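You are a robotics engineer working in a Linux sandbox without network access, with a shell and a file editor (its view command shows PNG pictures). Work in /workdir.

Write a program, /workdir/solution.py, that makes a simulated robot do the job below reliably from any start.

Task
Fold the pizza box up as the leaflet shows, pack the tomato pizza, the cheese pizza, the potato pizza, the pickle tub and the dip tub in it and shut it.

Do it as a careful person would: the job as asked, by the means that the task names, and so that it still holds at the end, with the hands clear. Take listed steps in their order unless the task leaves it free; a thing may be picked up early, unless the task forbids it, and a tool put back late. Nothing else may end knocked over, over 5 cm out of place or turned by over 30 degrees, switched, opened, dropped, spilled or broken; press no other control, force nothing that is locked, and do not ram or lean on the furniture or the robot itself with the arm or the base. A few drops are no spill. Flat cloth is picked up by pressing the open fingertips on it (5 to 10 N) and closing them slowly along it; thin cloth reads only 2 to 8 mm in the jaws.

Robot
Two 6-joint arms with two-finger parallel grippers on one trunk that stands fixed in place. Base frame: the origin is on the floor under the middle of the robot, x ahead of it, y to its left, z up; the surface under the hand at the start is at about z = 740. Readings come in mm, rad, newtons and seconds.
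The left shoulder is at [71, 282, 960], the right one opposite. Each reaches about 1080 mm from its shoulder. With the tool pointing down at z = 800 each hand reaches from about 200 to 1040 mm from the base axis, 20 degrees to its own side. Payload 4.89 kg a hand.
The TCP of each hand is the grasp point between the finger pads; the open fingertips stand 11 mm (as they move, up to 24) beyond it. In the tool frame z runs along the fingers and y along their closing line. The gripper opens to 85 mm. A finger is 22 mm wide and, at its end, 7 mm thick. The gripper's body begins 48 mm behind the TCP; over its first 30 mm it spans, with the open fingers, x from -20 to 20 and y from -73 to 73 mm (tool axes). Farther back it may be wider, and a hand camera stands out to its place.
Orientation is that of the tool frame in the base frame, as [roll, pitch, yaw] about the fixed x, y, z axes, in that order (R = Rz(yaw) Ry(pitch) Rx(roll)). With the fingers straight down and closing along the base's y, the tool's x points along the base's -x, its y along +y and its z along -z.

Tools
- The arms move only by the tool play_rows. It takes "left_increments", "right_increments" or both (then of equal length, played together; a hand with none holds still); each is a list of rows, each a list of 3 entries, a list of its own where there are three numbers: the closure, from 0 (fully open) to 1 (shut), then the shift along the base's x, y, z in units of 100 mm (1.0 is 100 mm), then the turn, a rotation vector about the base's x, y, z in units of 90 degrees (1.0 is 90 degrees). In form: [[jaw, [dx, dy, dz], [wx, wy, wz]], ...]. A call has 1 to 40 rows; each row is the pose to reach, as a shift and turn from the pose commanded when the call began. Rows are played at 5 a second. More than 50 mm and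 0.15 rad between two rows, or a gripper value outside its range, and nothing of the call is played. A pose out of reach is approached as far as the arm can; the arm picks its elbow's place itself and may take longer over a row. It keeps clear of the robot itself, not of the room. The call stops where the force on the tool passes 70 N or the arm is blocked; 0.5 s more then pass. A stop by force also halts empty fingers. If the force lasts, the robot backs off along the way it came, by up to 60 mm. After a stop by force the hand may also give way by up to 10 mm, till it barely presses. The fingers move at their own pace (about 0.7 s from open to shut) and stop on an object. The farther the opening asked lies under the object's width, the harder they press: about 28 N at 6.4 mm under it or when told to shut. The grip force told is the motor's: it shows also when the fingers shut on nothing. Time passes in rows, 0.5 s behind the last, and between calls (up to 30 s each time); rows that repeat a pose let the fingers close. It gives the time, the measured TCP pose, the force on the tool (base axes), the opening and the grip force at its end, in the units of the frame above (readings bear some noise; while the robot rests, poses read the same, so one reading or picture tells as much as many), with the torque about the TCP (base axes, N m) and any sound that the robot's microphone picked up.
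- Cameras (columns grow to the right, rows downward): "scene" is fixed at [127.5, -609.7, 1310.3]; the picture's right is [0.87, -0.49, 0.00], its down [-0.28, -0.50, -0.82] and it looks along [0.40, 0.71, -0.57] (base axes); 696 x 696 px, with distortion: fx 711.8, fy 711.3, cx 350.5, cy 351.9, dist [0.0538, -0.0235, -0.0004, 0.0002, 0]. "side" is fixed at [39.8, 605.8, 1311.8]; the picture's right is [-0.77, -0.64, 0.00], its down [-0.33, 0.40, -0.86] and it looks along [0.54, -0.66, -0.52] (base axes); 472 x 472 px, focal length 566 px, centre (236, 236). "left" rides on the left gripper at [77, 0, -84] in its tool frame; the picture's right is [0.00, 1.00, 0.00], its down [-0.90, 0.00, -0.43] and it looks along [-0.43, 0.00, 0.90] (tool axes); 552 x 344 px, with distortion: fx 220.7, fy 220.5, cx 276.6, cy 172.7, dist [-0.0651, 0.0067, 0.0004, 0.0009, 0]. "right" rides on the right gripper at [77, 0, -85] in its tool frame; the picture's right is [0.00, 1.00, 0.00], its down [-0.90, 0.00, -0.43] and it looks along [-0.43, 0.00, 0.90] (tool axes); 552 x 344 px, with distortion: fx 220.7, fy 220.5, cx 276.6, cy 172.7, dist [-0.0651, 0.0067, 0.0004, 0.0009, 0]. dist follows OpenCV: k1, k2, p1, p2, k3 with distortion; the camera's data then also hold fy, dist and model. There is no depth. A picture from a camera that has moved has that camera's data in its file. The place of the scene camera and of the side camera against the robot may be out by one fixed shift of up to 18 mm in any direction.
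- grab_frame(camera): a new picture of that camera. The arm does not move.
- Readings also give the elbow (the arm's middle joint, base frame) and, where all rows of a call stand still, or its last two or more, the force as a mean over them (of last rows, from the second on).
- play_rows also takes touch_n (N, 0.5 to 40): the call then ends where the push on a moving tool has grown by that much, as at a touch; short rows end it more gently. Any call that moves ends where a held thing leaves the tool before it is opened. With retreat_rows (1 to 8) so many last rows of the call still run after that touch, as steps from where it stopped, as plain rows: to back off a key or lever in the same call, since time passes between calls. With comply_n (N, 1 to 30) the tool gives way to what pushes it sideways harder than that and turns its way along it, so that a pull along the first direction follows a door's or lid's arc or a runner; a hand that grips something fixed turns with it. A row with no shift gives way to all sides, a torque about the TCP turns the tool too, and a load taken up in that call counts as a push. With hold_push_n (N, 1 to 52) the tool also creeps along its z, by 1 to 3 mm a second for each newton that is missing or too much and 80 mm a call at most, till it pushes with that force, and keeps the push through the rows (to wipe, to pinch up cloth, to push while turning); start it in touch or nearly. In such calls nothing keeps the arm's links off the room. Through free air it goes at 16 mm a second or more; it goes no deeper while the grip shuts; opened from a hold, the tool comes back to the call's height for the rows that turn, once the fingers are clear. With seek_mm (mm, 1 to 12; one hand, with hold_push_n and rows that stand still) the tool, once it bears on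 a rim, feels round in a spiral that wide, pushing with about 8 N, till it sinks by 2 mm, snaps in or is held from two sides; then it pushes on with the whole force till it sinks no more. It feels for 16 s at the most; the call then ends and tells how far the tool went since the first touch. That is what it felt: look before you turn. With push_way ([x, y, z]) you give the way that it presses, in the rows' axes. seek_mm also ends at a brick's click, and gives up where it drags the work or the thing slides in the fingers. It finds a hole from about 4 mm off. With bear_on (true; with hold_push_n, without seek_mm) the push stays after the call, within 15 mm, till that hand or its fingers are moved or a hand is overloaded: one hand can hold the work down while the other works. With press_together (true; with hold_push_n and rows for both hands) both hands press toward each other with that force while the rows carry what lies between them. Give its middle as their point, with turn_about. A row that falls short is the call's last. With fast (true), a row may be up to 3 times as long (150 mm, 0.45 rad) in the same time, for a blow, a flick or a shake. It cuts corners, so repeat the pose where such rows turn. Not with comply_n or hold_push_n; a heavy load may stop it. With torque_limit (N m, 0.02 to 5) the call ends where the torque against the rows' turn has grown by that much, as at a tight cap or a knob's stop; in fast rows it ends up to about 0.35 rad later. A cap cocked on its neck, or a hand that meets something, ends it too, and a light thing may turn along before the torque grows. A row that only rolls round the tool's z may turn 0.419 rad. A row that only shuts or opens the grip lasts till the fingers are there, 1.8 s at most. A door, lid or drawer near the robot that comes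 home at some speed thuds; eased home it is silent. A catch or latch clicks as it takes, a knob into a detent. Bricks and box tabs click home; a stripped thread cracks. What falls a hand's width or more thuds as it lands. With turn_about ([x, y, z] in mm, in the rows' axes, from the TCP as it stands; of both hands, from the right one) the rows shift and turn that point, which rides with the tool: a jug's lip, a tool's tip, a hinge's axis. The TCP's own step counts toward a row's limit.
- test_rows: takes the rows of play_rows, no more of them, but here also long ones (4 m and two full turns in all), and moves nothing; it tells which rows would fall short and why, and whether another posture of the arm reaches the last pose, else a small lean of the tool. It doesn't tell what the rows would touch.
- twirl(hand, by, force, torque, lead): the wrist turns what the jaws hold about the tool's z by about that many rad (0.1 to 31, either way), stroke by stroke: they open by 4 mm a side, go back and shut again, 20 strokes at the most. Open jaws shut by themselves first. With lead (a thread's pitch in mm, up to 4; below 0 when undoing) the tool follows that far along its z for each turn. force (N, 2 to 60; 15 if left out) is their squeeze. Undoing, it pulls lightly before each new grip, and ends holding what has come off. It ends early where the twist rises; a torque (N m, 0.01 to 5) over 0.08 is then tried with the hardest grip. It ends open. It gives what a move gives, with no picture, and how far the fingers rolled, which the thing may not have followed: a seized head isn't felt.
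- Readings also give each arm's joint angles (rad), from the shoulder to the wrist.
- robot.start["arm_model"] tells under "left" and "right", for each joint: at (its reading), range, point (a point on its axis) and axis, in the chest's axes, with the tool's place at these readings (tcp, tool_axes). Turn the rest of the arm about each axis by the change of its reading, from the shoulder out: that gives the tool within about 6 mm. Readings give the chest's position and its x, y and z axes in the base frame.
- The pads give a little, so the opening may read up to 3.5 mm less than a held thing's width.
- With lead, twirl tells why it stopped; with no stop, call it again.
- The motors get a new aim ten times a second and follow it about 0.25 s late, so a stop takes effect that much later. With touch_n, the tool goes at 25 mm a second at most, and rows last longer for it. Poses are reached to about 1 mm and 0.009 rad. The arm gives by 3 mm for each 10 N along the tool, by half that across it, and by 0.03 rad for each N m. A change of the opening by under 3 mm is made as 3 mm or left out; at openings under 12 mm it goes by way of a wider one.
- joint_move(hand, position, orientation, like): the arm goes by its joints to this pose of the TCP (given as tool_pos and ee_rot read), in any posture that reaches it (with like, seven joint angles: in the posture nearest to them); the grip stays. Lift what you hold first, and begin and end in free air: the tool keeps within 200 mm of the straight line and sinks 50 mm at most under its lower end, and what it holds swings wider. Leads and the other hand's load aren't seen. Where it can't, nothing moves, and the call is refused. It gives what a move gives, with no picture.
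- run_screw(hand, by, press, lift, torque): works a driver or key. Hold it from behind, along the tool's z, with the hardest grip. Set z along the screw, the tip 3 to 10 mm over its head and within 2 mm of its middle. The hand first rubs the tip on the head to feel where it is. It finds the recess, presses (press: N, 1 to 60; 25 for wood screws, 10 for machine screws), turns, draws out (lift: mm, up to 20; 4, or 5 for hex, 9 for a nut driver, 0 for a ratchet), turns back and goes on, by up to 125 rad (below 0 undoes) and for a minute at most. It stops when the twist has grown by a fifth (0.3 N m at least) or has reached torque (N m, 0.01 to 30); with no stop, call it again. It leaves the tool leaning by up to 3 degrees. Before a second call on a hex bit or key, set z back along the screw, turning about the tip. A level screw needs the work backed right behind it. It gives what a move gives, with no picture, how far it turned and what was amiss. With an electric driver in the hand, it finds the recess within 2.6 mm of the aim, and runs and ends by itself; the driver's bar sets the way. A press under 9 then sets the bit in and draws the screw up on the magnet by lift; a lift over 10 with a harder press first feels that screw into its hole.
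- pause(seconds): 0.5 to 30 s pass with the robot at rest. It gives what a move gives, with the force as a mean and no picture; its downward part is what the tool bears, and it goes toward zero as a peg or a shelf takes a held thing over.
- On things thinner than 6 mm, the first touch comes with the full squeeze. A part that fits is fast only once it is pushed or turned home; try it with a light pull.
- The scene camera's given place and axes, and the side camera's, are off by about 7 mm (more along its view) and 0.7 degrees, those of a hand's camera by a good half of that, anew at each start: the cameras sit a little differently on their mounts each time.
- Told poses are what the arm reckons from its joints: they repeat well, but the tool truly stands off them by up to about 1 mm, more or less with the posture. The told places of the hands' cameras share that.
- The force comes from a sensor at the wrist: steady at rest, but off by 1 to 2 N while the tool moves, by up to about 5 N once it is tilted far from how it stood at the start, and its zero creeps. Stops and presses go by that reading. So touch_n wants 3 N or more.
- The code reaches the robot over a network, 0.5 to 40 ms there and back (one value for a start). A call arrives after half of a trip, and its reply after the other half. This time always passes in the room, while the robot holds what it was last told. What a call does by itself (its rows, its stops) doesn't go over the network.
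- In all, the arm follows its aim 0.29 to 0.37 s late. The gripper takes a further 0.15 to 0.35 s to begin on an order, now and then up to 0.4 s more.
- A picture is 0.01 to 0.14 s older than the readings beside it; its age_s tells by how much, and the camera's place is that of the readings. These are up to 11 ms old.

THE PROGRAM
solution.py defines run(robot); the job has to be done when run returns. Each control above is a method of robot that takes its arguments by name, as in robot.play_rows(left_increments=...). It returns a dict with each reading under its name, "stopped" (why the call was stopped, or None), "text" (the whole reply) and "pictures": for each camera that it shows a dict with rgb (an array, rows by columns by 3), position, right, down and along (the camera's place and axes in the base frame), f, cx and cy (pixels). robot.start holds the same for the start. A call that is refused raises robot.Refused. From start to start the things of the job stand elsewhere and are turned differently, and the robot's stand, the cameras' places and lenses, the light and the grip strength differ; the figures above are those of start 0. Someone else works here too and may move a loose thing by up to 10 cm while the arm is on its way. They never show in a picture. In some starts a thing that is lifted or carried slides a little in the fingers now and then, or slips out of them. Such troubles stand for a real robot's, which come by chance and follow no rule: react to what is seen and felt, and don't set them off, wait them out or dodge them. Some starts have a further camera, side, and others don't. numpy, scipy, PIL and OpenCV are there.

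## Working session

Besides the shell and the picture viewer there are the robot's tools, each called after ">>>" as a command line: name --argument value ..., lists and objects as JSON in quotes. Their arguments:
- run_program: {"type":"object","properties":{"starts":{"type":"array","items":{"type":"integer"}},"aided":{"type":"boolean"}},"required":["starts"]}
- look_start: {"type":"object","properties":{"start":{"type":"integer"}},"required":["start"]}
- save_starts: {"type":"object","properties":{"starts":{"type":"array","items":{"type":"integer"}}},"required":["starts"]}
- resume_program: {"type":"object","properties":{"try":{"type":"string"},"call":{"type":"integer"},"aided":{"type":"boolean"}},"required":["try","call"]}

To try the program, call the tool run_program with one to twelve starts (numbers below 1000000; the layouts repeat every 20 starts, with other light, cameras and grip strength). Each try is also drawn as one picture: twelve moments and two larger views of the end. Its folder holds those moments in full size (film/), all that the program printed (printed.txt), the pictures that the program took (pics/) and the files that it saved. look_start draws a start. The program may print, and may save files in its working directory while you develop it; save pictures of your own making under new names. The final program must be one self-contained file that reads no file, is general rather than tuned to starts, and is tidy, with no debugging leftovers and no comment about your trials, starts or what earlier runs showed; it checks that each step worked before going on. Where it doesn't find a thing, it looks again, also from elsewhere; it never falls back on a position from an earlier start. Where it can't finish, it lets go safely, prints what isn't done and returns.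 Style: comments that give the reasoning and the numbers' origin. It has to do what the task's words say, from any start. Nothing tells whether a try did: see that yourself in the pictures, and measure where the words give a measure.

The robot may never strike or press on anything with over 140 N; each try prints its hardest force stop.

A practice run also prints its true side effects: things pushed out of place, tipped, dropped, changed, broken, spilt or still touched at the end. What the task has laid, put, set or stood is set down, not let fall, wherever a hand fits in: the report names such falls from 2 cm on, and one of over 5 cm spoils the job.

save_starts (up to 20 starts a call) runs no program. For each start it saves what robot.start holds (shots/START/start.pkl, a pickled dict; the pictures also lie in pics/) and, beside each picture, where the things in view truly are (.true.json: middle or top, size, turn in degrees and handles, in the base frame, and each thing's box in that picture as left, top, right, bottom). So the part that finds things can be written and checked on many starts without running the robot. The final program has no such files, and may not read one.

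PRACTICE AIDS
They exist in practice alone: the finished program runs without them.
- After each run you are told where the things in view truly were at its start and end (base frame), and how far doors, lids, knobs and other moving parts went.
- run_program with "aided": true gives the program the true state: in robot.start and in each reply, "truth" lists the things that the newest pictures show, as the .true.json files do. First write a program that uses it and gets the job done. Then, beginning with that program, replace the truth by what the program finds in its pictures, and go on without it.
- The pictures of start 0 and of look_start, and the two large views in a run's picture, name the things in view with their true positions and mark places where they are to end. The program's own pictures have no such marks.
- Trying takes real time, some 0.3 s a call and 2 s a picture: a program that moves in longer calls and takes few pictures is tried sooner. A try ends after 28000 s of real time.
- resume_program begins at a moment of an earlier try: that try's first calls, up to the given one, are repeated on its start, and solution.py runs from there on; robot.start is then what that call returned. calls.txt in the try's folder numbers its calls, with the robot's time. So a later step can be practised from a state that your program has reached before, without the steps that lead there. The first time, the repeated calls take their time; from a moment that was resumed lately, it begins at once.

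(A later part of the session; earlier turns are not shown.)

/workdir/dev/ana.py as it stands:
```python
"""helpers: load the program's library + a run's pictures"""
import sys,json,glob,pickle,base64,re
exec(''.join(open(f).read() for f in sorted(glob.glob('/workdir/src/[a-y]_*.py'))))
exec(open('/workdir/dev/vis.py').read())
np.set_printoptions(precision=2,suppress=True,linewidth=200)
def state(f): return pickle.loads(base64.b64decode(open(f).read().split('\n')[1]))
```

```bash
cd /workdir; cat src/h_*.py src/i_*.py src/j_*.py src/z_*.py
```

```text
# ------------------------------------------------------------------ packing

# name: kind, place in the box, and the side of the hand's camera (the jaws close across that way).
# In this order and layout, 3 mm or more stay between things, fingers, walls and the lid's wings.
FOOD = {
    "tomato pizza": ("pizza", (0, 48), -Y),
    "cheese pizza": ("pizza", (-43, 3), X),
    "potato pizza": ("pizza", (43, 3), X),
    "pickle tub": ("pickle tub", (-34, -51), -Y),
    "dip tub": ("dip tub", (33, -51), -Y),
}
# kind: width, the fingertips' height on it, and the opening that grips it.  A pizza gives by
# 1.8 mm a newton, so it is held with 4 N, well under the 7 N that would dent it.
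GRIPS = {"pizza": (58.0, 9.0, 50.5), "pickle tub": (44.0, 12.0, 41.0), "dip tub": (44.0, 12.0, 41.0)}


def clearance(pose, points, load=None):
    """The least distance from the points to the upright gripper, or to the room above its parts.

    load is the width and grip height of what it holds.
    """
    position, R, opening = pose
    x, y, z = ((points - position) @ R).T
    height = reach(opening) - z
    # From and to along tool x, half width, and height over the fingertips: fingers, their links,
    # knuckles, body and camera.
    parts = [(-11, 11, opening / 2 + 13, 0), (-20, 20, opening / 2 + 22, 37), (-20, 20, 73, 48),
             (-57, 38, 45, 85), (38, 112, 20, 96)]
    if load:
        parts.append((-load[0] / 2, load[0] / 2, load[0] / 2, -load[1]))
    return min(np.linalg.norm(np.maximum([np.maximum(x0 - x, x - x1), np.abs(y) - half, low - height], 0), axis=0).min()
               for x0, x1, half, low in parts)


class Packing(Lid):
    def obstacles(self, but):
        """Points on the rims of the box's panels and of all food but that."""
        points = [self.box.world((RIMS[name][1] + Z * CARD / 2) @ R.T + t)
                  for name, (R, t) in panel_frames(self.folds).items() if name != "base"]
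        points += [place * [1, 1, 0] + Z * (TABLE + 23) + RAYS * GRIPS[FOOD[name][0]][0] / 2
                   for name, place in self.food.items() if name != but]
        return np.concatenate(points)

    def in_box(self, place):
        return np.all(np.abs(self.box.local(place)[:2]) < SIDE_HINGE)

    def park(self, hand):
        """High up at the hand's own side, out of the other's way."""
        spot = np.array([500, side_of(hand) * 420, TABLE + 290])
        if np.linalg.norm(self.arms.aim[hand][0] - spot) > 10:
            self.arms.go(hand, self.raised(hand, 230), (spot, DOWN, 85.0))

    def search_food(self, wanted):
        """Look over the table from more and more places till the wanted things have been seen.

        Only what two views put in the same place, at the height of its kind, counts: that rules
        out the drawings on the leaflet.
        """
        seen = []
        for x, left, right in ((670, 200, -160), (670, 30, -340), (520, 230, -130), (520, 30, -340), (380, 200, -200)):
            self.arms.move({hand: [self.raised(hand, 250), (np.array([x, y, TABLE + 290]), DOWN, 85.0)]
                            for hand, y in zip(HANDS, (left, right))})
            for view in map(self.view, HANDS):
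                seen += [disc for kind in KINDS for disc in find_food(view, kind, (x + 50, 0), 500)]
            groups = []
            for disc in seen:
                near = [group for group in groups if group[0].kind == disc.kind
                        and np.linalg.norm(group[0].centre - disc.centre) < 9]
                near[0].append(disc) if near else groups.append([disc])
            groups = [group for group in groups if len({id(disc.view) for disc in group}) > 1]
            found = self.name_groups(groups)
            if len(seen) and all(name in found for name in wanted):
                break
        self.food = {**{name: self.food[name] for name in self.packed}, **found}
        missing = [name for name in wanted if name not in found]
        if missing:
            raise Trouble(f"the {missing[0]} was not found")

    def name_groups(self, groups):
        """Give each name that is not packed yet to the group of sightings that speaks most for it."""
        groups = [group for group in groups
                  if all(np.linalg.norm((group[0].centre - self.food[name])[:2]) > 15 for name in self.packed)]
        pale, votes, found = {"cheese pizza", "potato pizza"}, [], {}
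        for name in FOOD:
            for k, group in enumerate(groups):
                # From afar, cheese and potato can be taken for each other.
                vote = sum(1 if disc.name == name else 0.3 * ({name, disc.name} == pale) for disc in group)
                if vote and name not in self.packed:
                    votes.append((vote / np.sqrt(len(group)), name, k))
        for _, name, k in sorted(votes, reverse=True):
            if name not in found and k not in found.values():
                found[name] = k
        return {name: np.median([disc.centre for disc in groups[k]], 0) for name, k in found.items()}

    def spot(self, hand, name):
        """Find the thing close to where it was; someone may have moved it by up to 100 mm."""
        def distance(disc, name):
            return np.linalg.norm((disc.centre - self.food[name])[:2])

        floor = TABLE + CARD * self.in_box(self.food[name])
        discs = [disc for disc in find_food(self.view(hand), FOOD[name][0], self.food[name], 125, floor)
                 if all(distance(disc, another) > 15 for another in self.food if another != name)]
        return min(discs, key=lambda disc: distance(disc, name), default=None)

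    def grasp_frame(self, name, opening):
        """A frame under the thing whose x is the camera's side, turned no more than there is need to.

        Unturned, the camera is on the robot's side and the fingers keep clear of the leaflet.
        """
        place, points = self.food[name], self.obstacles(name)
        frames = [Box(*place[:2], 180 + way * angle, mirror=False) for angle in range(0, 106, 15) for way in (1, -1)]
        room = [min(6.0, clearance(frame.pose((0, 0, GRIPS[FOOD[name][0]][1]), opening=opening), points))
                for frame in frames]
        return frames[np.argmax(room)], max(room)

    def pick(self, hand, name):
        """Come down on the thing in two stages, looking again at each, and grip it."""
        arms, (width, height, grip) = self.arms, GRIPS[FOOD[name][0]]
        opening = width + (8 if self.in_box(self.food[name]) else 14)
        height += CARD * self.in_box(self.food[name])
        level = 230
        for _ in range(8):
            frame, room = self.grasp_frame(name, opening)
            if room < 1:
                raise Trouble(f"there is no room for the fingers round the {name}")
            if level == 230:
                arms.go(hand, self.raised(hand, level), frame.pose((0, 0, level), opening=opening))
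                level = 110
            arms.go(hand, frame.pose((0, 0, level), opening=opening))
            disc = self.spot(hand, name)
            if disc is None:
                raise Trouble(f"the {name} is no longer there")
            shift, self.food[name] = np.linalg.norm((disc.centre - self.food[name])[:2]), disc.centre
            if shift > (12 if level == 110 else 4):
                level = 230
            elif level == 110:
                level = 45
            else:
                break
        else:
            raise Trouble(f"the {name} does not stay put")
        frame = frame.at([*self.food[name][:2], frame.place[2]])
        arms.go(hand, frame.pose((0, 0, 32), opening=width, asked=opening))
        if arms.go(hand, frame.pose((0, 0, height), opening=width, asked=opening), step=4, touch_n=4):
            raise Trouble(f"a finger met something beside the {name}")
        arms.go(hand, (None, None, grip))  # in one row, since small steps of the jaws overshoot
        if not self.holds(hand):
            raise Trouble(f"the {name} is not in the jaws")
        return frame

    def holds(self, hand):
        return self.arms.reply[hand + "_grip_force"] > 1.2

    def carry(self, hand, name, frame):
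        """To above its place in the box: round the lid, and as low as is safe, in case it slips."""
        arms, (kind, slot, camera) = self.arms, FOOD[name]
        width, height, grip = GRIPS[kind]
        x, y, _ = self.box.local(frame.origin)
        via = (x, y) if self.in_box(frame.origin) else (np.sign(x) * 165, np.clip(y, -60, 40))
        points = self.obstacles(name)
        for level in range(78, 240, 20):
            path = [place.pose((*spot, level), camera=side, opening=width, asked=grip)
                    for place, spot, side in ((frame, (0, 0), X), (self.box, via, X), (self.box, slot, camera))]
            if all(clearance(pose, points, (width, height)) > 10 for pose in arms.rows({hand: path}, 15, 10)[hand]
                   if pose[0][2] >= path[0][0][2] - 1):
                break
        hover = self.box.pose((*slot, 78), camera=camera, opening=width, asked=grip)
        lift = frame.pose((0, 0, height + 12), opening=width, asked=grip)
        if arms.go(hand, lift, step=6) or arms.go(hand, *path, hover, step=28) or not self.holds(hand):
            raise Trouble(f"the {name} slipped out")

    def set_down(self, hand, name, frame, spot, camera, floor):
        arms, (width, height, grip) = self.arms, GRIPS[FOOD[name][0]]

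        def pose(z, opening):
            return frame.pose((*spot, z), camera=camera, opening=width, asked=opening)

        ended = (arms.go(hand, pose(max(72, self.tip(hand)[2]), grip), pose(72, grip))
                 or arms.go(hand, pose(floor + height, grip), step=5, touch_n=4))
        if ended == "lost":
            raise Trouble(f"the {name} slipped out")
        if self.tip(hand)[2] > floor + height + 14:
            raise Trouble(f"the {name} met something on its way down")
        arms.go(hand, (None, None, width + 7))
        arms.go(hand, (arms.aim[hand][0] + 22 * Z,), pose(110, width + 7), step=22)
        self.food[name] = frame.world((*spot, 0))

    def pack_one(self, name):
        arms, (_, slot, camera) = self.arms, FOOD[name]

        def act(attempt):
            if attempt or name not in self.food:
                self.search_food([name])
            hand = "left" if self.food[name][1] > 0 else "right"
            self.park(other(hand))
            frame = self.pick(hand, name)
            try:
                self.carry(hand, name, frame)
                self.see([self.view(hand)], loose=(6, 4, 2))
                self.set_down(hand, name, self.box, slot, camera, CARD)
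            except Trouble:
                if self.holds(hand):
                    arms.go(hand, self.raised(hand, 210), frame.pose((0, 0, 210), asked=arms.aim[hand][2]), step=28)
                    self.set_down(hand, name, frame, (0, 0), X, CARD * self.in_box(frame.origin))
                raise
            disc = self.spot(hand, name)
            if disc:
                self.food[name] = disc.centre
            if np.linalg.norm(self.box.local(self.food[name])[:2] - slot) < 9:
                self.packed.append(name)

        self.until(f"pack the {name}", lambda: name in self.packed, act)

    def pack(self):
        self.release()
        self.search_food(FOOD)
        for name in FOOD:
            self.pack_one(name)

# ------------------------------------------------------------------ leaflet step 8: shutting it

BACK_WALL = LID_HINGE - BACK_HINGE


def lid_end(slope):
    """The flap's crease.  The back wall turns first; once it is upright, the lid goes on alone."""
    return (BACK_PIVOT + BACK_WALL * slope_axes(min(slope, 90))[0]
            + (FLAP_HINGE - LID_HINGE) * slope_axes(slope)[0])


class Closing(Packing):
    def swing_lid(self):
        """Push the lid over till it is 28 degrees short of shut; the wings are then inside."""
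        hand, arms = self.lid, self.arms

        def behind(slope, off=0.0):
            lean = np.interp(slope, [36, 70, 125, 150], [35, 20, 20, 30])
            return self.ramp(lid_end(slope) + off * Y, Y, slope, lean, np.interp(slope, [70, 90], [30, 61]), Y)

        # A lid that has sprung open again leans forward on a back wall that leans backward.
        start = min(self.folds["back"] + self.folds["lid"] - 4, 100)
        entry = behind(start, 28 + 0.8 * max(self.folds["lid"] - 5, 0))
        arms.go(hand, self.raised(hand, 260), (entry[0] + 130 * Z, entry[1], 0.0))
        arms.go(hand, (entry[0] + 40 * Z,), entry, *map(behind, np.linspace(start, 120, int((120 - start) / 6))),
                step=30)
        # From here on the lid presses the box down more than along, and the other hand must give way.
        self.release()
        arms.go(self.front, self.box.pose((0, -170, 80)), self.box.pose((0, -200, 150), camera=-Y), step=30)
        arms.go(hand, *map(behind, np.linspace(120, 152, 7)[1:]))

    def at_back(self, y, z):
        return self.box.pose((0, y + FINGER, z), camera=Y)

    def tuck_flap(self):
        """Steer the flap in behind the front wall, while the other hand keeps the box from sliding."""
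        hand, stop, arms = self.front, self.lid, self.arms

        def on_flap(gape, bend, lean, off=0.0):
            along, normal = slope_axes(180 - gape + bend)
            up, ahead = slope_axes(90 + lean)
            return self.box.pose(lid_end(180 - gape) + 19 * along - (CARD / 2 + off) * normal + FINGER * ahead,
                                 -up, -Y)

        arms.go(hand, on_flap(28, 55, 15, 30), on_flap(28, 55, 15, 8), on_flap(27, 63, 15), step=20)
        arms.go(stop, (arms.aim[stop][0] + self.box.axes @ [0, 20, 15],), self.at_back(120, 90),
                self.at_back(120, 25), step=30)
        arms.go(stop, self.at_back(BACK_HINGE + CARD / 2, 25), step=6)
        arms.go(hand, *[on_flap(*step) for step in (
            (25.5, 72, 14), (24, 81, 12), (22, 90, 10), (20, 98, 8), (18, 104, 7), (17, 108, 6))], step=8)
        arms.go(hand, *[on_flap(gape, 92 + gape, 6) for gape in (14, 11, 8.5)], step=5)
        here = arms.aim[hand][0]
        arms.go(hand, (here + self.box.axes @ [0, -10, 0],), (here + self.box.axes @ [0, -25, 5],), step=5)
        arms.go(hand, (here + self.box.axes @ [0, -25, 45],), step=25)
        arms.go(stop, self.at_back(110, 25), self.at_back(120, 130), step=15)

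    def press_lid(self, height):
        """Push the lid down between the walls till it is level; the flap's friction then holds it."""
        def on_top(z):
            return self.box.pose((0, -62, z), camera=-Y)

        self.arms.go(self.front, self.raised(self.front, height + 20), on_top(height + 20), on_top(height), step=25)
        self.arms.go(self.front, on_top(50.5), *[SAME] * 15, step=6)
        self.arms.go(self.front, on_top(60), on_top(130), step=25)

    def gape(self):
        return 180 - self.folds["back"] - self.folds["lid"]

    def look_shut(self):
        """Look at the box from both ends, which also takes the hands clear of it."""
        shapes = [{"back": back, "lid": lid, "flap": flap}
                  for back, lid, flap in ((88, 92, 88), (86, 85, 95), (70, 60, 60), (55, 41, 60), (35, 2, 55))]
        for height in (250, 320):
            self.arms.move({hand: [self.raised(hand, 230), self.box.pose(
                (0, self.end(hand) * 190, height), camera=self.end(hand) * Y, opening=85.0)] for hand in HANDS})
            try:
                return self.see([self.view(hand) for hand in HANDS], shapes, {"back": 6, "lid": 8, "flap": 8})
            except Trouble:
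                continue
        raise Trouble("the box was not recognised")

    def shut(self):
        tried = False

        def done():
            if tried:
                self.look_shut()
            return self.gape() < 6  # up to 4 degrees, the lid's edge stays within the tray's outline

        def act(_):
            nonlocal tried
            tried = True
            # The flap is 40 mm long: at a gape under 13 degrees it is in, and only needs a press.
            if self.gape() < 13:
                self.withdraw(self.lid, 250)
                return self.press_lid(100)
            self.withdraw(self.lid, 280)
            self.clamp(30)
            self.swivel(self.roomy_place(350))
            self.swing_lid()
            self.tuck_flap()
            self.press_lid(80)

        self.until("shut the lid", done, act)


def run(robot):
    job = Closing(robot)
    steps = [
        ("find the blank", job.survey),
        ("fold the side walls up", job.fold_sides),
        ("fold the four ears in", job.fold_ears),
        ("roll the front wall over and lock it", job.fold_front),
        ("raise the back wall and lid", job.raise_lid),
        ("fold the lid's wings in", job.fold_wings),
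        ("fold the lid's flap in", job.fold_flap),
        ("pack the pizzas and tubs", job.pack),
        ("shut the box", job.shut),
    ]
    for k, (_, step) in enumerate(steps):
        try:
            step()
        except Exception as trouble:  # whatever it was, the hands must not stay on the work
            job.let_go()
            print(f"Stopped: {trouble}. Not done: {'; '.join(what for what, _ in steps[k:])}.")
            return
    print("The box is folded, packed and shut.")
# ---- development harness (never part of the final program)
import json,pickle,time,base64,traceback
np.set_printoptions(precision=1,suppress=True,linewidth=200)
class Spy:
    def __init__(s,r,n): s.r=r; s.n=n; s.Refused=r.Refused; s.start=r.start; s.T={}; s.t=r.start['t']; s.log=open('log.txt','w',buffering=1)
    def __getattr__(s,k):
        f=getattr(s.r,k)
        def g(**kw):
            out=f(**kw); s.n+=1; s.t=out.get('t',s.t)
            if k=='grab_frame': s.T={t['name'].replace('pizza box ',''):t for t in out.get('truth',[])}
            return out
        return g
def short(n): return n if isinstance(n,str) else n[0][0]+{1:'N',-1:'F'}[n[1]]+({1:'b',-1:'f'}[n[2]] if len(n)>2 else '')
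def truename(n,mirror):
    if isinstance(n,str): return {'front':'front wall','top':'wall top','inner':'inner wall','back':'back wall','lid':'lid','flap':'lid flap'}.get(n)
    lr='right' if (n[1]>0)!=mirror else 'left'
    return lr+' '+('side' if n[0]=='side' else 'lid wing' if n[0]=='wing' else ('back' if n[2]>0 else 'front')+' ear')
def draw(fit):
    out=[]
    for rim,m in zip(fit.rims,fit.misses):
        im=rim.view.rgb.astype(np.uint8).copy()
        for p,f,h,e in zip(rim.pixels,rim.found,rim.hidden,m):
            cv2.circle(im,tuple(int(v) for v in np.round(p)),1,(0,255,0) if f and abs(e)<1.5 else (0,0,255) if h else (255,0,0),-1)
        out.append(im)
    return np.hstack(out)[...,::-1]
FINE={}
def harness(robot,cls,steps,state=None):
    spy=Spy(robot,0); j=cls(spy); L=lambda *a: print(spy.n,'%.0f'%spy.t,*a,file=spy.log)
    if state:
        d=pickle.loads(base64.b64decode(state)); spy.n=d.pop('n'); j.arms.aim=d.pop('aim'); j.arms.clicks=d.pop('clicks'); pl=d.pop('box'); hm=d.pop('home',None); j.home=Box(*hm,mirror=pl[1]) if hm is not None else None; j.__dict__.update(d); j.box=Box(*pl[0],mirror=pl[1])
    mv=j.arms.move
    def move(paths,**kw):
        import sys
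        fr=sys._getframe(1); names=[]
        while fr and len(names)<2:
            if fr.f_code.co_name not in ('go','bear','act','done','<lambda>'): names.append(fr.f_code.co_name)
            elif fr.f_code.co_name in ('act','done') and not names: names.append(fr.f_code.co_qualname.split('.')[1])
            fr=fr.f_back
        n=FINE.get(names[0]); m=max(map(len,paths.values()))
        if n and m>n and 'touch_n' not in kw and 'hold_push_n' not in kw:
            for a in range(0,m,n): one({h:list(p[a:a+n]) or [SAME] for h,p in paths.items()},names,kw); peek()
            return None
        res=one(paths,names,kw)
        if n and 'touch_n' not in kw and m>2: peek()
        return res
    def peek():
        T={}
        for c in ('left','right','scene'):
            spy.grab_frame(camera=c); T.update(spy.T)
        ang=[]
        for n in PANELS:
            if n=='base' or n[0]=='tab': continue
            t=T.get(truename(n,j.box.mirror),{}).get('now')
            if t is not None and abs(t)>1: ang.append('%s=%.0f'%(short(n),t))
        tb=T.get('pizza box'); L('      true',' '.join(ang),np.r_[j.box.local(tb['centre'])[:2],wrap(tb['yaw']-j.box.place[2])] if tb else '')
    j.peek=peek
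    def one(paths,names,kw):
        res='!'
        try: res=mv(paths,**kw); return res
        finally:
            r=j.arms.reply; ex=[l[:200] for l in r['text'].split('\n') if l.startswith(('heard','stopped in','left hand','right hand')) and 'as much' not in l]
            L(' ',names[0],*['%s %s F%s w%.1f/%.1f'%(h[0],j.tip(h),j.force(h),r[h+'_width'],r[h+'_grip_force']) for h in paths if j.box],'hold %s'%(j.force(j.holder)-j.hold_zero) if j.holder and j.holder not in paths else '',res or '',*ex)
    j.arms.move=move
    def wrap_see(see):
        def f(views,*a,**kw):
            try: fit=see(views,*a,**kw)
            except Trouble: L('SEE failed'); raise
            T=spy.T; tb=T.get('pizza box'); s=''
            if tb: s='err %s'%np.r_[fit.box.place[:2]-tb['centre'][:2],wrap(fit.box.place[2]-tb['yaw'])]
            ang=[]
            for n in PANELS:
                if n=='base' or n[0]=='tab': continue
                t=T.get(truename(n,fit.box.mirror),{}).get('now'); e=fit.folds.get(n,0)
                if abs(e)>1 or t is not None and abs(t)>1: ang.append('%s=%.0f/%s'%(short(n),e,'?' if t is None else '%.0f'%t))
            ang+=['HELD %s'%(j.arms.measured(v.hand)[1].T@(np.array(T[n]['centre'])-j.arms.tip(v.hand))) for v in views[-1:] for n in FN if n in T and T[n]['centre'][2]>790]
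            L('SEE',fit.box.place,s,'n=%d %.2f'%fit.support(),' '.join(ang)); cv2.imwrite('see_%03d.png'%spy.n,draw(fit)); return fit
        return f
    FN=('tomato pizza','cheese pizza','potato pizza','pickle tub','dip tub')
    if hasattr(j,'spot'):
        sp=j.spot
        def spot(h,n):
            d=sp(h,n); t=spy.T.get(n); L('SPOT',n,d and d.name,d and d.centre[:2],'true',t and np.array(t['centre']),'box',t and j.box.local(t['centre']),{k:v for k,v in (t or {}).items() if 'tilt' in k}); return d
        j.spot=spot; sf=j.search_food
        def search(w):
            try: sf(w)
            finally: L('FOUND',{k[:3]:v[:2] for k,v in j.food.items()})
        j.search_food=search
    j.see=wrap_see(j.see); j.L=L; j.spy=spy
    try:
        for name in steps:
            if j.box:
                d={k:v for k,v in j.__dict__.items() if k not in ('robot','arms','see','L','spy','peek','spot','search_food')}; d.update(n=spy.n,aim=j.arms.aim,clicks=j.arms.clicks,box=(j.box.place,j.box.mirror),home=j.home.place if j.home else None)
                open('state_%s.txt'%name,'w').write(str(spy.n)+'\n'+base64.b64encode(pickle.dumps(d)).decode())
            L('STEP',name); getattr(j,name)()
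        d={k:v for k,v in j.__dict__.items() if k not in ('robot','arms','see','L','spy','peek','spot','search_food')}; d.update(n=spy.n,aim=j.arms.aim,clicks=j.arms.clicks,box=(j.box.place,j.box.mirror),home=j.home.place if j.home else None)
        open('state_end.txt','w').write(str(spy.n)+'\n'+base64.b64encode(pickle.dumps(d)).decode())
        print('ALL DONE',spy.n,'calls')
    except Trouble as e: print('FAILED in',name,e); L('FAILED',e); j.let_go()
    except Exception as e: print('CRASHED in',name,repr(e)[:100]); L('CRASHED',traceback.format_exc()[-900:])
    return j
```

```bash
cd /workdir; cat dev/t_hover.py; echo ------; cat dev/t_dip.py; echo ------; cat dev/t_items.py; ls runs | tail -40; df -h /workdir | tail -1; ls runs/062_start7 | head -50; tail -12 runs/062_start7/log.txt | cut -c1-220
```

```text
exec(open('/workdir/dev/ana.py').read())
src=open('src/z_debug.py').read(); exec(src[src.index('def draw'):src.index('FINE=')])
ims=[]
for s in (20,29,22,7,35):
    R=f'runs/062_start{s}'; d=state(R+'/state_pack.txt'); box=Box(*d['box'][0],mirror=d['box'][1])
    n=int(re.search(r'(\d+) \d+ SEE failed',open(R+'/log.txt').read()).group(1))
    calls=[l.split()[-1] for l in open(R+'/calls.txt')]; k=sum(c=='grab_frame' for c in calls[:n])
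    fs=[f for f in sorted(glob.glob(R+'/pics/*.png'))]
    best=None
    for f in fs:
        p=load(f); q=box.local(p['position'])
        if abs(q[0])<5 and abs(q[1]+29)<6 and 170<q[2]<190: best=f; break
    h=best.split('_')[-1][:-4]; v=View(load(best),h,d['mounts'][h])
    fit=Fit([v],box,d['folds'],loose=(6,4,2)); print(s,best,fit.support(),fit.box.place-box.place,fit.doubt)
    ims.append(draw(fit)[...,::-1])
save('pics/v.png',tile(ims[:4],2))
------
exec(open('/workdir/dev/ana.py').read())
R='runs/062_start57'; d=state(R+'/state_pack.txt'); fs=sorted(glob.glob(R+'/pics/*.png'))[-10:]
c=np.array([662,-303,761.]); ims=[]
for f in fs:
    h=f.split('_')[-1][:-4]; v=View(load(f),h,d['mounts'][h]); u=v.project(c)
    if not v.shows(u,10): continue
    D=Disc(v,'dip tub',c); print(f[-13:],u,D.name,D.centre,[x.centre for x in find_food(v,'dip tub',(700,0),500)],v.cast)
    x,y=np.int32(u); im=np.pad(v.rgb,((40,40),(40,40),(0,0)))[y:y+80,x:x+80].astype(np.uint8); ims.append(cv2.resize(im,None,fx=2.5,fy=2.5,interpolation=cv2.INTER_CUBIC))
save('pics/v.png',tile(ims,6))
------
exec(open('/workdir/dev/ana.py').read())
RUNS=['045_start27','046_start57','046_start79','046_start65','046_start11']
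NAMES=('tomato pizza','cheese pizza','potato pizza','pickle tub','dip tub')
def data(run):
    d=json.load(open(f'/workdir/runs/{run}/log.json')); fs=[f for f in sorted(glob.glob(f'/workdir/runs/{run}/pics/*.png')) if '/000_' not in f]
    assert len(fs)==len(d['log']),(len(fs),len(d['log']))
    return [(tag,View(load(f),h,np.array(d['mounts'][h])),T,f) for (tag,h,T),f in zip(d['log'],fs)],d
def patch(v,c,z,half=40,res=1.):
    g=np.arange(-half,half+1e-6,res); G=np.stack(np.broadcast_arrays(c[0]-g[:,None],c[1]-g[None,:],float(z)),-1)
    return v.colour(v.project(G))
045_start27
046_start11
046_start57
046_start65
046_start79
047_start6
048_start6
049_start6
050_start6
051_start6
052_start6
053_start6
054_start6
055_start10
055_start11
055_start18
055_start27
055_start4
055_start65
056_start4
057_start4
058_start6
059_start6
060_start6
061_start6
062_start20
062_start22
062_start29
062_start31
062_start33
062_start35
062_start57
062_start7
063_start31
064_start20
064_start31
064_start33
065_start31
066_start31
066_start33
/dev/vda        252G  2.9G   79G   4% /
calls.txt
film
film.png
log.txt
pics
printed.txt
see_017.png
see_031.png
see_033.png
see_049.png
see_051.png
see_055.png
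see_057.png
see_061.png
see_067.png
see_071.png
see_073.png
see_077.png
see_084.png
see_127.png
see_140.png
see_142.png
see_149.png
see_156.png
see_158.png
see_165.png
see_172.png
see_177.png
see_188.png
see_190.png
see_201.png
see_205.png
see_210.png
see_217.png
solution.py
state_fold_ears.txt
state_fold_flap.txt
state_fold_front.txt
state_fold_sides.txt
state_fold_wings.txt
state_pack.txt
state_raise_lid.txt
324 642   let_go l [-223.4   80.2  156.1] F[-1.1  1.   0.3] w64.6/0.0  
325 644   let_go l [-223.4   79.9  229.8] F[-0.3 -0.1  0.7] w64.6/0.1  
326 646   withdraw l [  -0.1 -209.2  280.3] F[-0.8  1.1  1. ] w0.0/21.7  
326 646 FAILED could not pack the tomato pizza
327 648   let_go r [  0.7 330.7 280.1] F[0.  1.2 0.4] w14.7/0.0  
328 649   let_go r [  1.1 330.8 324.9] F[-0.3  0.9  0.6] w14.7/0.1  
329 650   let_go r [  1.1 330.7 326.3] F[-0.4  1.2  0.8] w40.0/0.1  
330 652   withdraw r [ -0.4 329.5 280.3] F[0.3 1.2 0.9] w0.0/24.4  
331 654   let_go l [  -0.1 -209.1  280.2] F[-0.4  1.2  1.5] w14.7/0.0  
332 655   let_go l [   0.2 -209.6  325.3] F[-0.7  0.4  0. ] w14.7/0.0  
333 656   let_go l [  -0.  -209.5  326.8] F[-1.   0.5 -0.1] w40.0/0.0  
334 658   withdraw l [   0.1 -210.2  279.8] F[-0.4 -0.   0.9] w0.0/24.1  
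```

```bash
cd /workdir; cat dev/ana.py; cat dev/vis.py | head -60; sed -n '/STEP pack/,$p' runs/062_start7/log.txt | cut -c1-190 | head -50; cat runs/062_start7/printed.txt | tail -12
```

```text
"""helpers: load the program's library + a run's pictures"""
import sys,json,glob,pickle,base64,re
exec(''.join(open(f).read() for f in sorted(glob.glob('/workdir/src/[a-y]_*.py'))))
exec(open('/workdir/dev/vis.py').read())
np.set_printoptions(precision=2,suppress=True,linewidth=200)
def state(f): return pickle.loads(base64.b64decode(open(f).read().split('\n')[1]))
import numpy as np, cv2, pickle, json, glob
def project(pic,P):
    P=np.asarray(P,float)-np.asarray(pic['position'])
    z=P@np.asarray(pic['along']); x=P@np.asarray(pic['right'])/z; y=P@np.asarray(pic['down'])/z
    if 'dist' in pic:
        k1,k2,p1,p2,k3=pic['dist']; r=x*x+y*y; g=1+r*(k1+r*(k2+r*k3))
        x,y=x*g+2*p1*x*y+p2*(r+2*x*x),y*g+p1*(r+2*y*y)+2*p2*x*y
    u=np.stack([pic['cx']+pic['f']*x,pic['cy']+pic.get('fy',pic['f'])*y],-1)
    u[z<=1]=-1e4
    return u
def ortho(pic,x0=230,x1=930,y0=-500,y1=550,res=2.5,z=742):
    xs=np.arange(x1,x0,-res); ys=np.arange(y1,y0,-res)
    G=np.stack(np.broadcast_arrays(xs[:,None],ys[None,:],float(z)),-1)
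    u=project(pic,G).astype(np.float32)
    return cv2.remap(pic['rgb'],u[...,0],u[...,1],cv2.INTER_LINEAR)
def load(f):
    p=json.load(open(f[:-4]+'.json')); p['rgb']=cv2.imread(f)[...,::-1].copy(); return p
def start(s): return pickle.load(open(f'/workdir/shots/{s}/start.pkl','rb'))
def save(f,im): cv2.imwrite(f,np.ascontiguousarray(im[...,::-1]))
def tile(ims,n):
    h=max(i.shape[0] for i in ims); w=max(i.shape[1] for i in ims)
    W=np.zeros((h*((len(ims)+n-1)//n),w*n,3),np.uint8)
    for k,i in enumerate(ims): W[k//n*h:k//n*h+i.shape[0],k%n*w:k%n*w+i.shape[1]]=i
    return W
def sheet(files,n,out='/workdir/pics/v.png',scale=1,crop=None):
    ims=[cv2.imread(f)[...,::-1] for f in files]
    if crop: ims=[i[crop[1]:crop[3],crop[0]:crop[2]] for i in ims]
    save(out,tile([cv2.resize(i,None,fx=scale,fy=scale,interpolation=cv2.INTER_CUBIC if scale>1 else cv2.INTER_AREA) for i in ims],n))
218 456 STEP pack
219 458   release l [  3.6 -89.   75.1] F[-0.7  0.2  0.6] w32.3/0.1  
220 460   search_food l [-194.6   16.9  278.6] F[-0.3  0.   0.1] w85.1/0.1 r [-45.1 344.3 278.3] F[0.6 0.4 0.9] w84.8/0.1  
223 465   search_food l [-123.7  171.9  279. ] F[-1.   0.1  0.2] w85.1/0.1 r [ 28.7 506.9 279.1] F[-0.2  1.4  1.1] w84.8/0.0  
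226 471   search_food l [-70.6 -72.1 279.1] F[-1.6  0.3  1. ] w85.1/0.0 r [ 78.6 255.7 278.5] F[0.3 0.9 0.8] w84.8/0.0  
228 471 FOUND {'tom': array([716.4, 155.5]), 'pot': array([ 760.3, -151.8]), 'pic': array([745.5, 259. ]), 'che': array([756.8,  45. ]), 'dip': array([ 685.8, -276.6])}
229 476   park r [217.2 510.8 278.5] F[0.6 0.4 1.6] w84.8/0.1  
230 478   pick l [-218.5   75.5  229.6] F[-0.4  0.8  0.5] w72.3/0.1  
231 480   pick l [-218.1   76.7  109.8] F[-0.5  0.2  0.9] w72.3/0.1  
232 480 SPOT tomato pizza tomato pizza [717.2 155.6] true [719. 156. 750.] box [-220.4   77.    10. ] {'tilt': 0}
233 482   pick l [-218.9   77.3   44.5] F[-0.7  0.6  1.3] w72.3/0.1  
234 482 SPOT tomato pizza tomato pizza [717.8 155.7] true [719. 156. 750.] box [-220.4   77.    10. ] {'tilt': 0}
235 483   pick l [-219.3   76.9   35. ] F[-0.5  0.4  0.8] w72.3/0.0  
236 485   pick l [-219.1   76.9   12.3] F[-1.3 -0.2  1.5] w72.3/0.1  
237 486   pick l [-218.9   76.8    8. ] F[-0.9 -0.1  3.7] w51.5/2.8  
238 487   carry l [-218.8   76.9   18.5] F[-1.   0.3  0. ] w51.5/2.5  
239 492   carry l [-0.1 48.2 76.3] F[-0.9  0.5  0.2] w51.5/2.3  
240 492 SEE failed
241 497   pack_one l [-219.5   77.1  213.5] F[-0.5  0.3  0.1] w51.5/1.5  
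242 499   set_down l [-219.1   76.5   69.3] F[-1.   0.5  1.2] w49.9/0.0  lost heard: thud stopped in row 5 (left hand): the held thing left the tool; the commanded pose is now the measured o
243 500   let_go r [217.1 510.8 323.8] F[0.2 0.7 0.8] w84.8/0.0  
244 501   let_go r [217.  510.8 323.6] F[0.5 1.  1. ] w84.8/0.1  
245 504   withdraw r [  0.1 329.2 279.9] F[0.5 1.4 1.3] w0.0/21.4  
246 505   let_go l [-219.2   76.6  114.6] F[-0.9  0.4 -0.4] w50.6/0.0  
247 506   let_go l [-219.4   76.8  230. ] F[-0.9  0.3  0. ] w50.6/0.0  
248 509   withdraw l [   0.6 -209.3  278.7] F[-0.9 -0.1  1.3] w0.0/22.7  
249 511   search_food l [-193.9   17.3  279.1] F[-1.1 -1.   0.4] w85.1/0.1 r [-44.5 343.9 279.6] F[-0.1  0.6  1.6] w85.1/0.0  
251 511 FOUND {'tom': array([722.6, 153.8]), 'pic': array([745.8, 258.6]), 'che': array([757.9,  45.4]), 'pot': array([ 761. , -152.1])}
252 516   park r [218.1 510.5 278.7] F[0.1 0.9 0.9] w85.1/0.1  
253 518   pick l [-223.1   81.2  229.3] F[-0.9 -0.3  1. ] w72.3/0.0  
254 519   pick l [-222.5   80.2  109.8] F[-1.1  0.5  0.8] w72.3/0.0  
255 519 SPOT tomato pizza tomato pizza [722.7 153.7] true [724. 153. 750.] box [-223.7   81.8   10. ] {'tilt': 0}
256 520   pick l [-222.5   80.4   44.7] F[-0.1  0.5  1. ] w72.3/0.0  
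257 520 SPOT tomato pizza tomato pizza [723.3 153.7] true [724. 153. 750.] box [-223.7   81.8   10. ] {'tilt': 0}
258 521   pick l [-223.5   81.3   35.2] F[-0.7  0.9  1. ] w72.3/0.0  
259 523   pick l [-223.5   81.6   13. ] F[-0.4  0.7  0.5] w72.3/0.1  
260 524   pick l [-223.5   81.3    8.4] F[-0.8  0.6  2.3] w51.5/3.7  
261 526   carry l [-223.4   81.4   19.3] F[-0.5  0.  -0.3] w51.5/1.6  
262 530   carry l [ 0.5 48.4 76.2] F[-0.9  0.3  0.1] w51.2/2.3  
263 530 SEE failed
264 536   pack_one l [-223.6   81.1  212.9] F[-1.5  0.7 -0.1] w51.2/2.0  
265 538   set_down l [-223.3   80.7   70.5] F[-0.9  0.1  0.7] w51.2/1.8  
266 541   set_down l [-223.5   81.1    8. ] F[-1.3  0.6  2.4] w51.2/2.2  
267 542   set_down l [-223.5   81.1    9.8] F[-0.5  0.2  1.8] w65.3/0.0  
268 544   set_down l [-223.5   81.1  110.8] F[-0.4  0.2  0.5] w65.3/0.0  
269 545   let_go r [217.3 510.7 324.1] F[0.5 1.2 0.6] w85.1/0.0  
270 546   let_go r [217.3 510.6 324. ] F[0.7 1.  1. ] w85.1/0.0  
271 548   withdraw r [  0.3 330.1 280.1] F[0.1 0.8 1.1] w0.0/24.3  
272 549   let_go l [-223.4   80.9  156.1] F[-0.7  0.6  0.1] w65.3/0.0  
273 551   let_go l [-223.1   81.1  230.4] F[-1.1 -0.6  0.4] w65.3/0.0  
While trying to pack the tomato pizza: the tomato pizza slipped out.
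While trying to pack the tomato pizza: the box was not recognised.
While trying to pack the tomato pizza: the box was not recognised.
While trying to pack the tomato pizza: the box was not recognised.
FAILED in pack could not pack the tomato pizza
```

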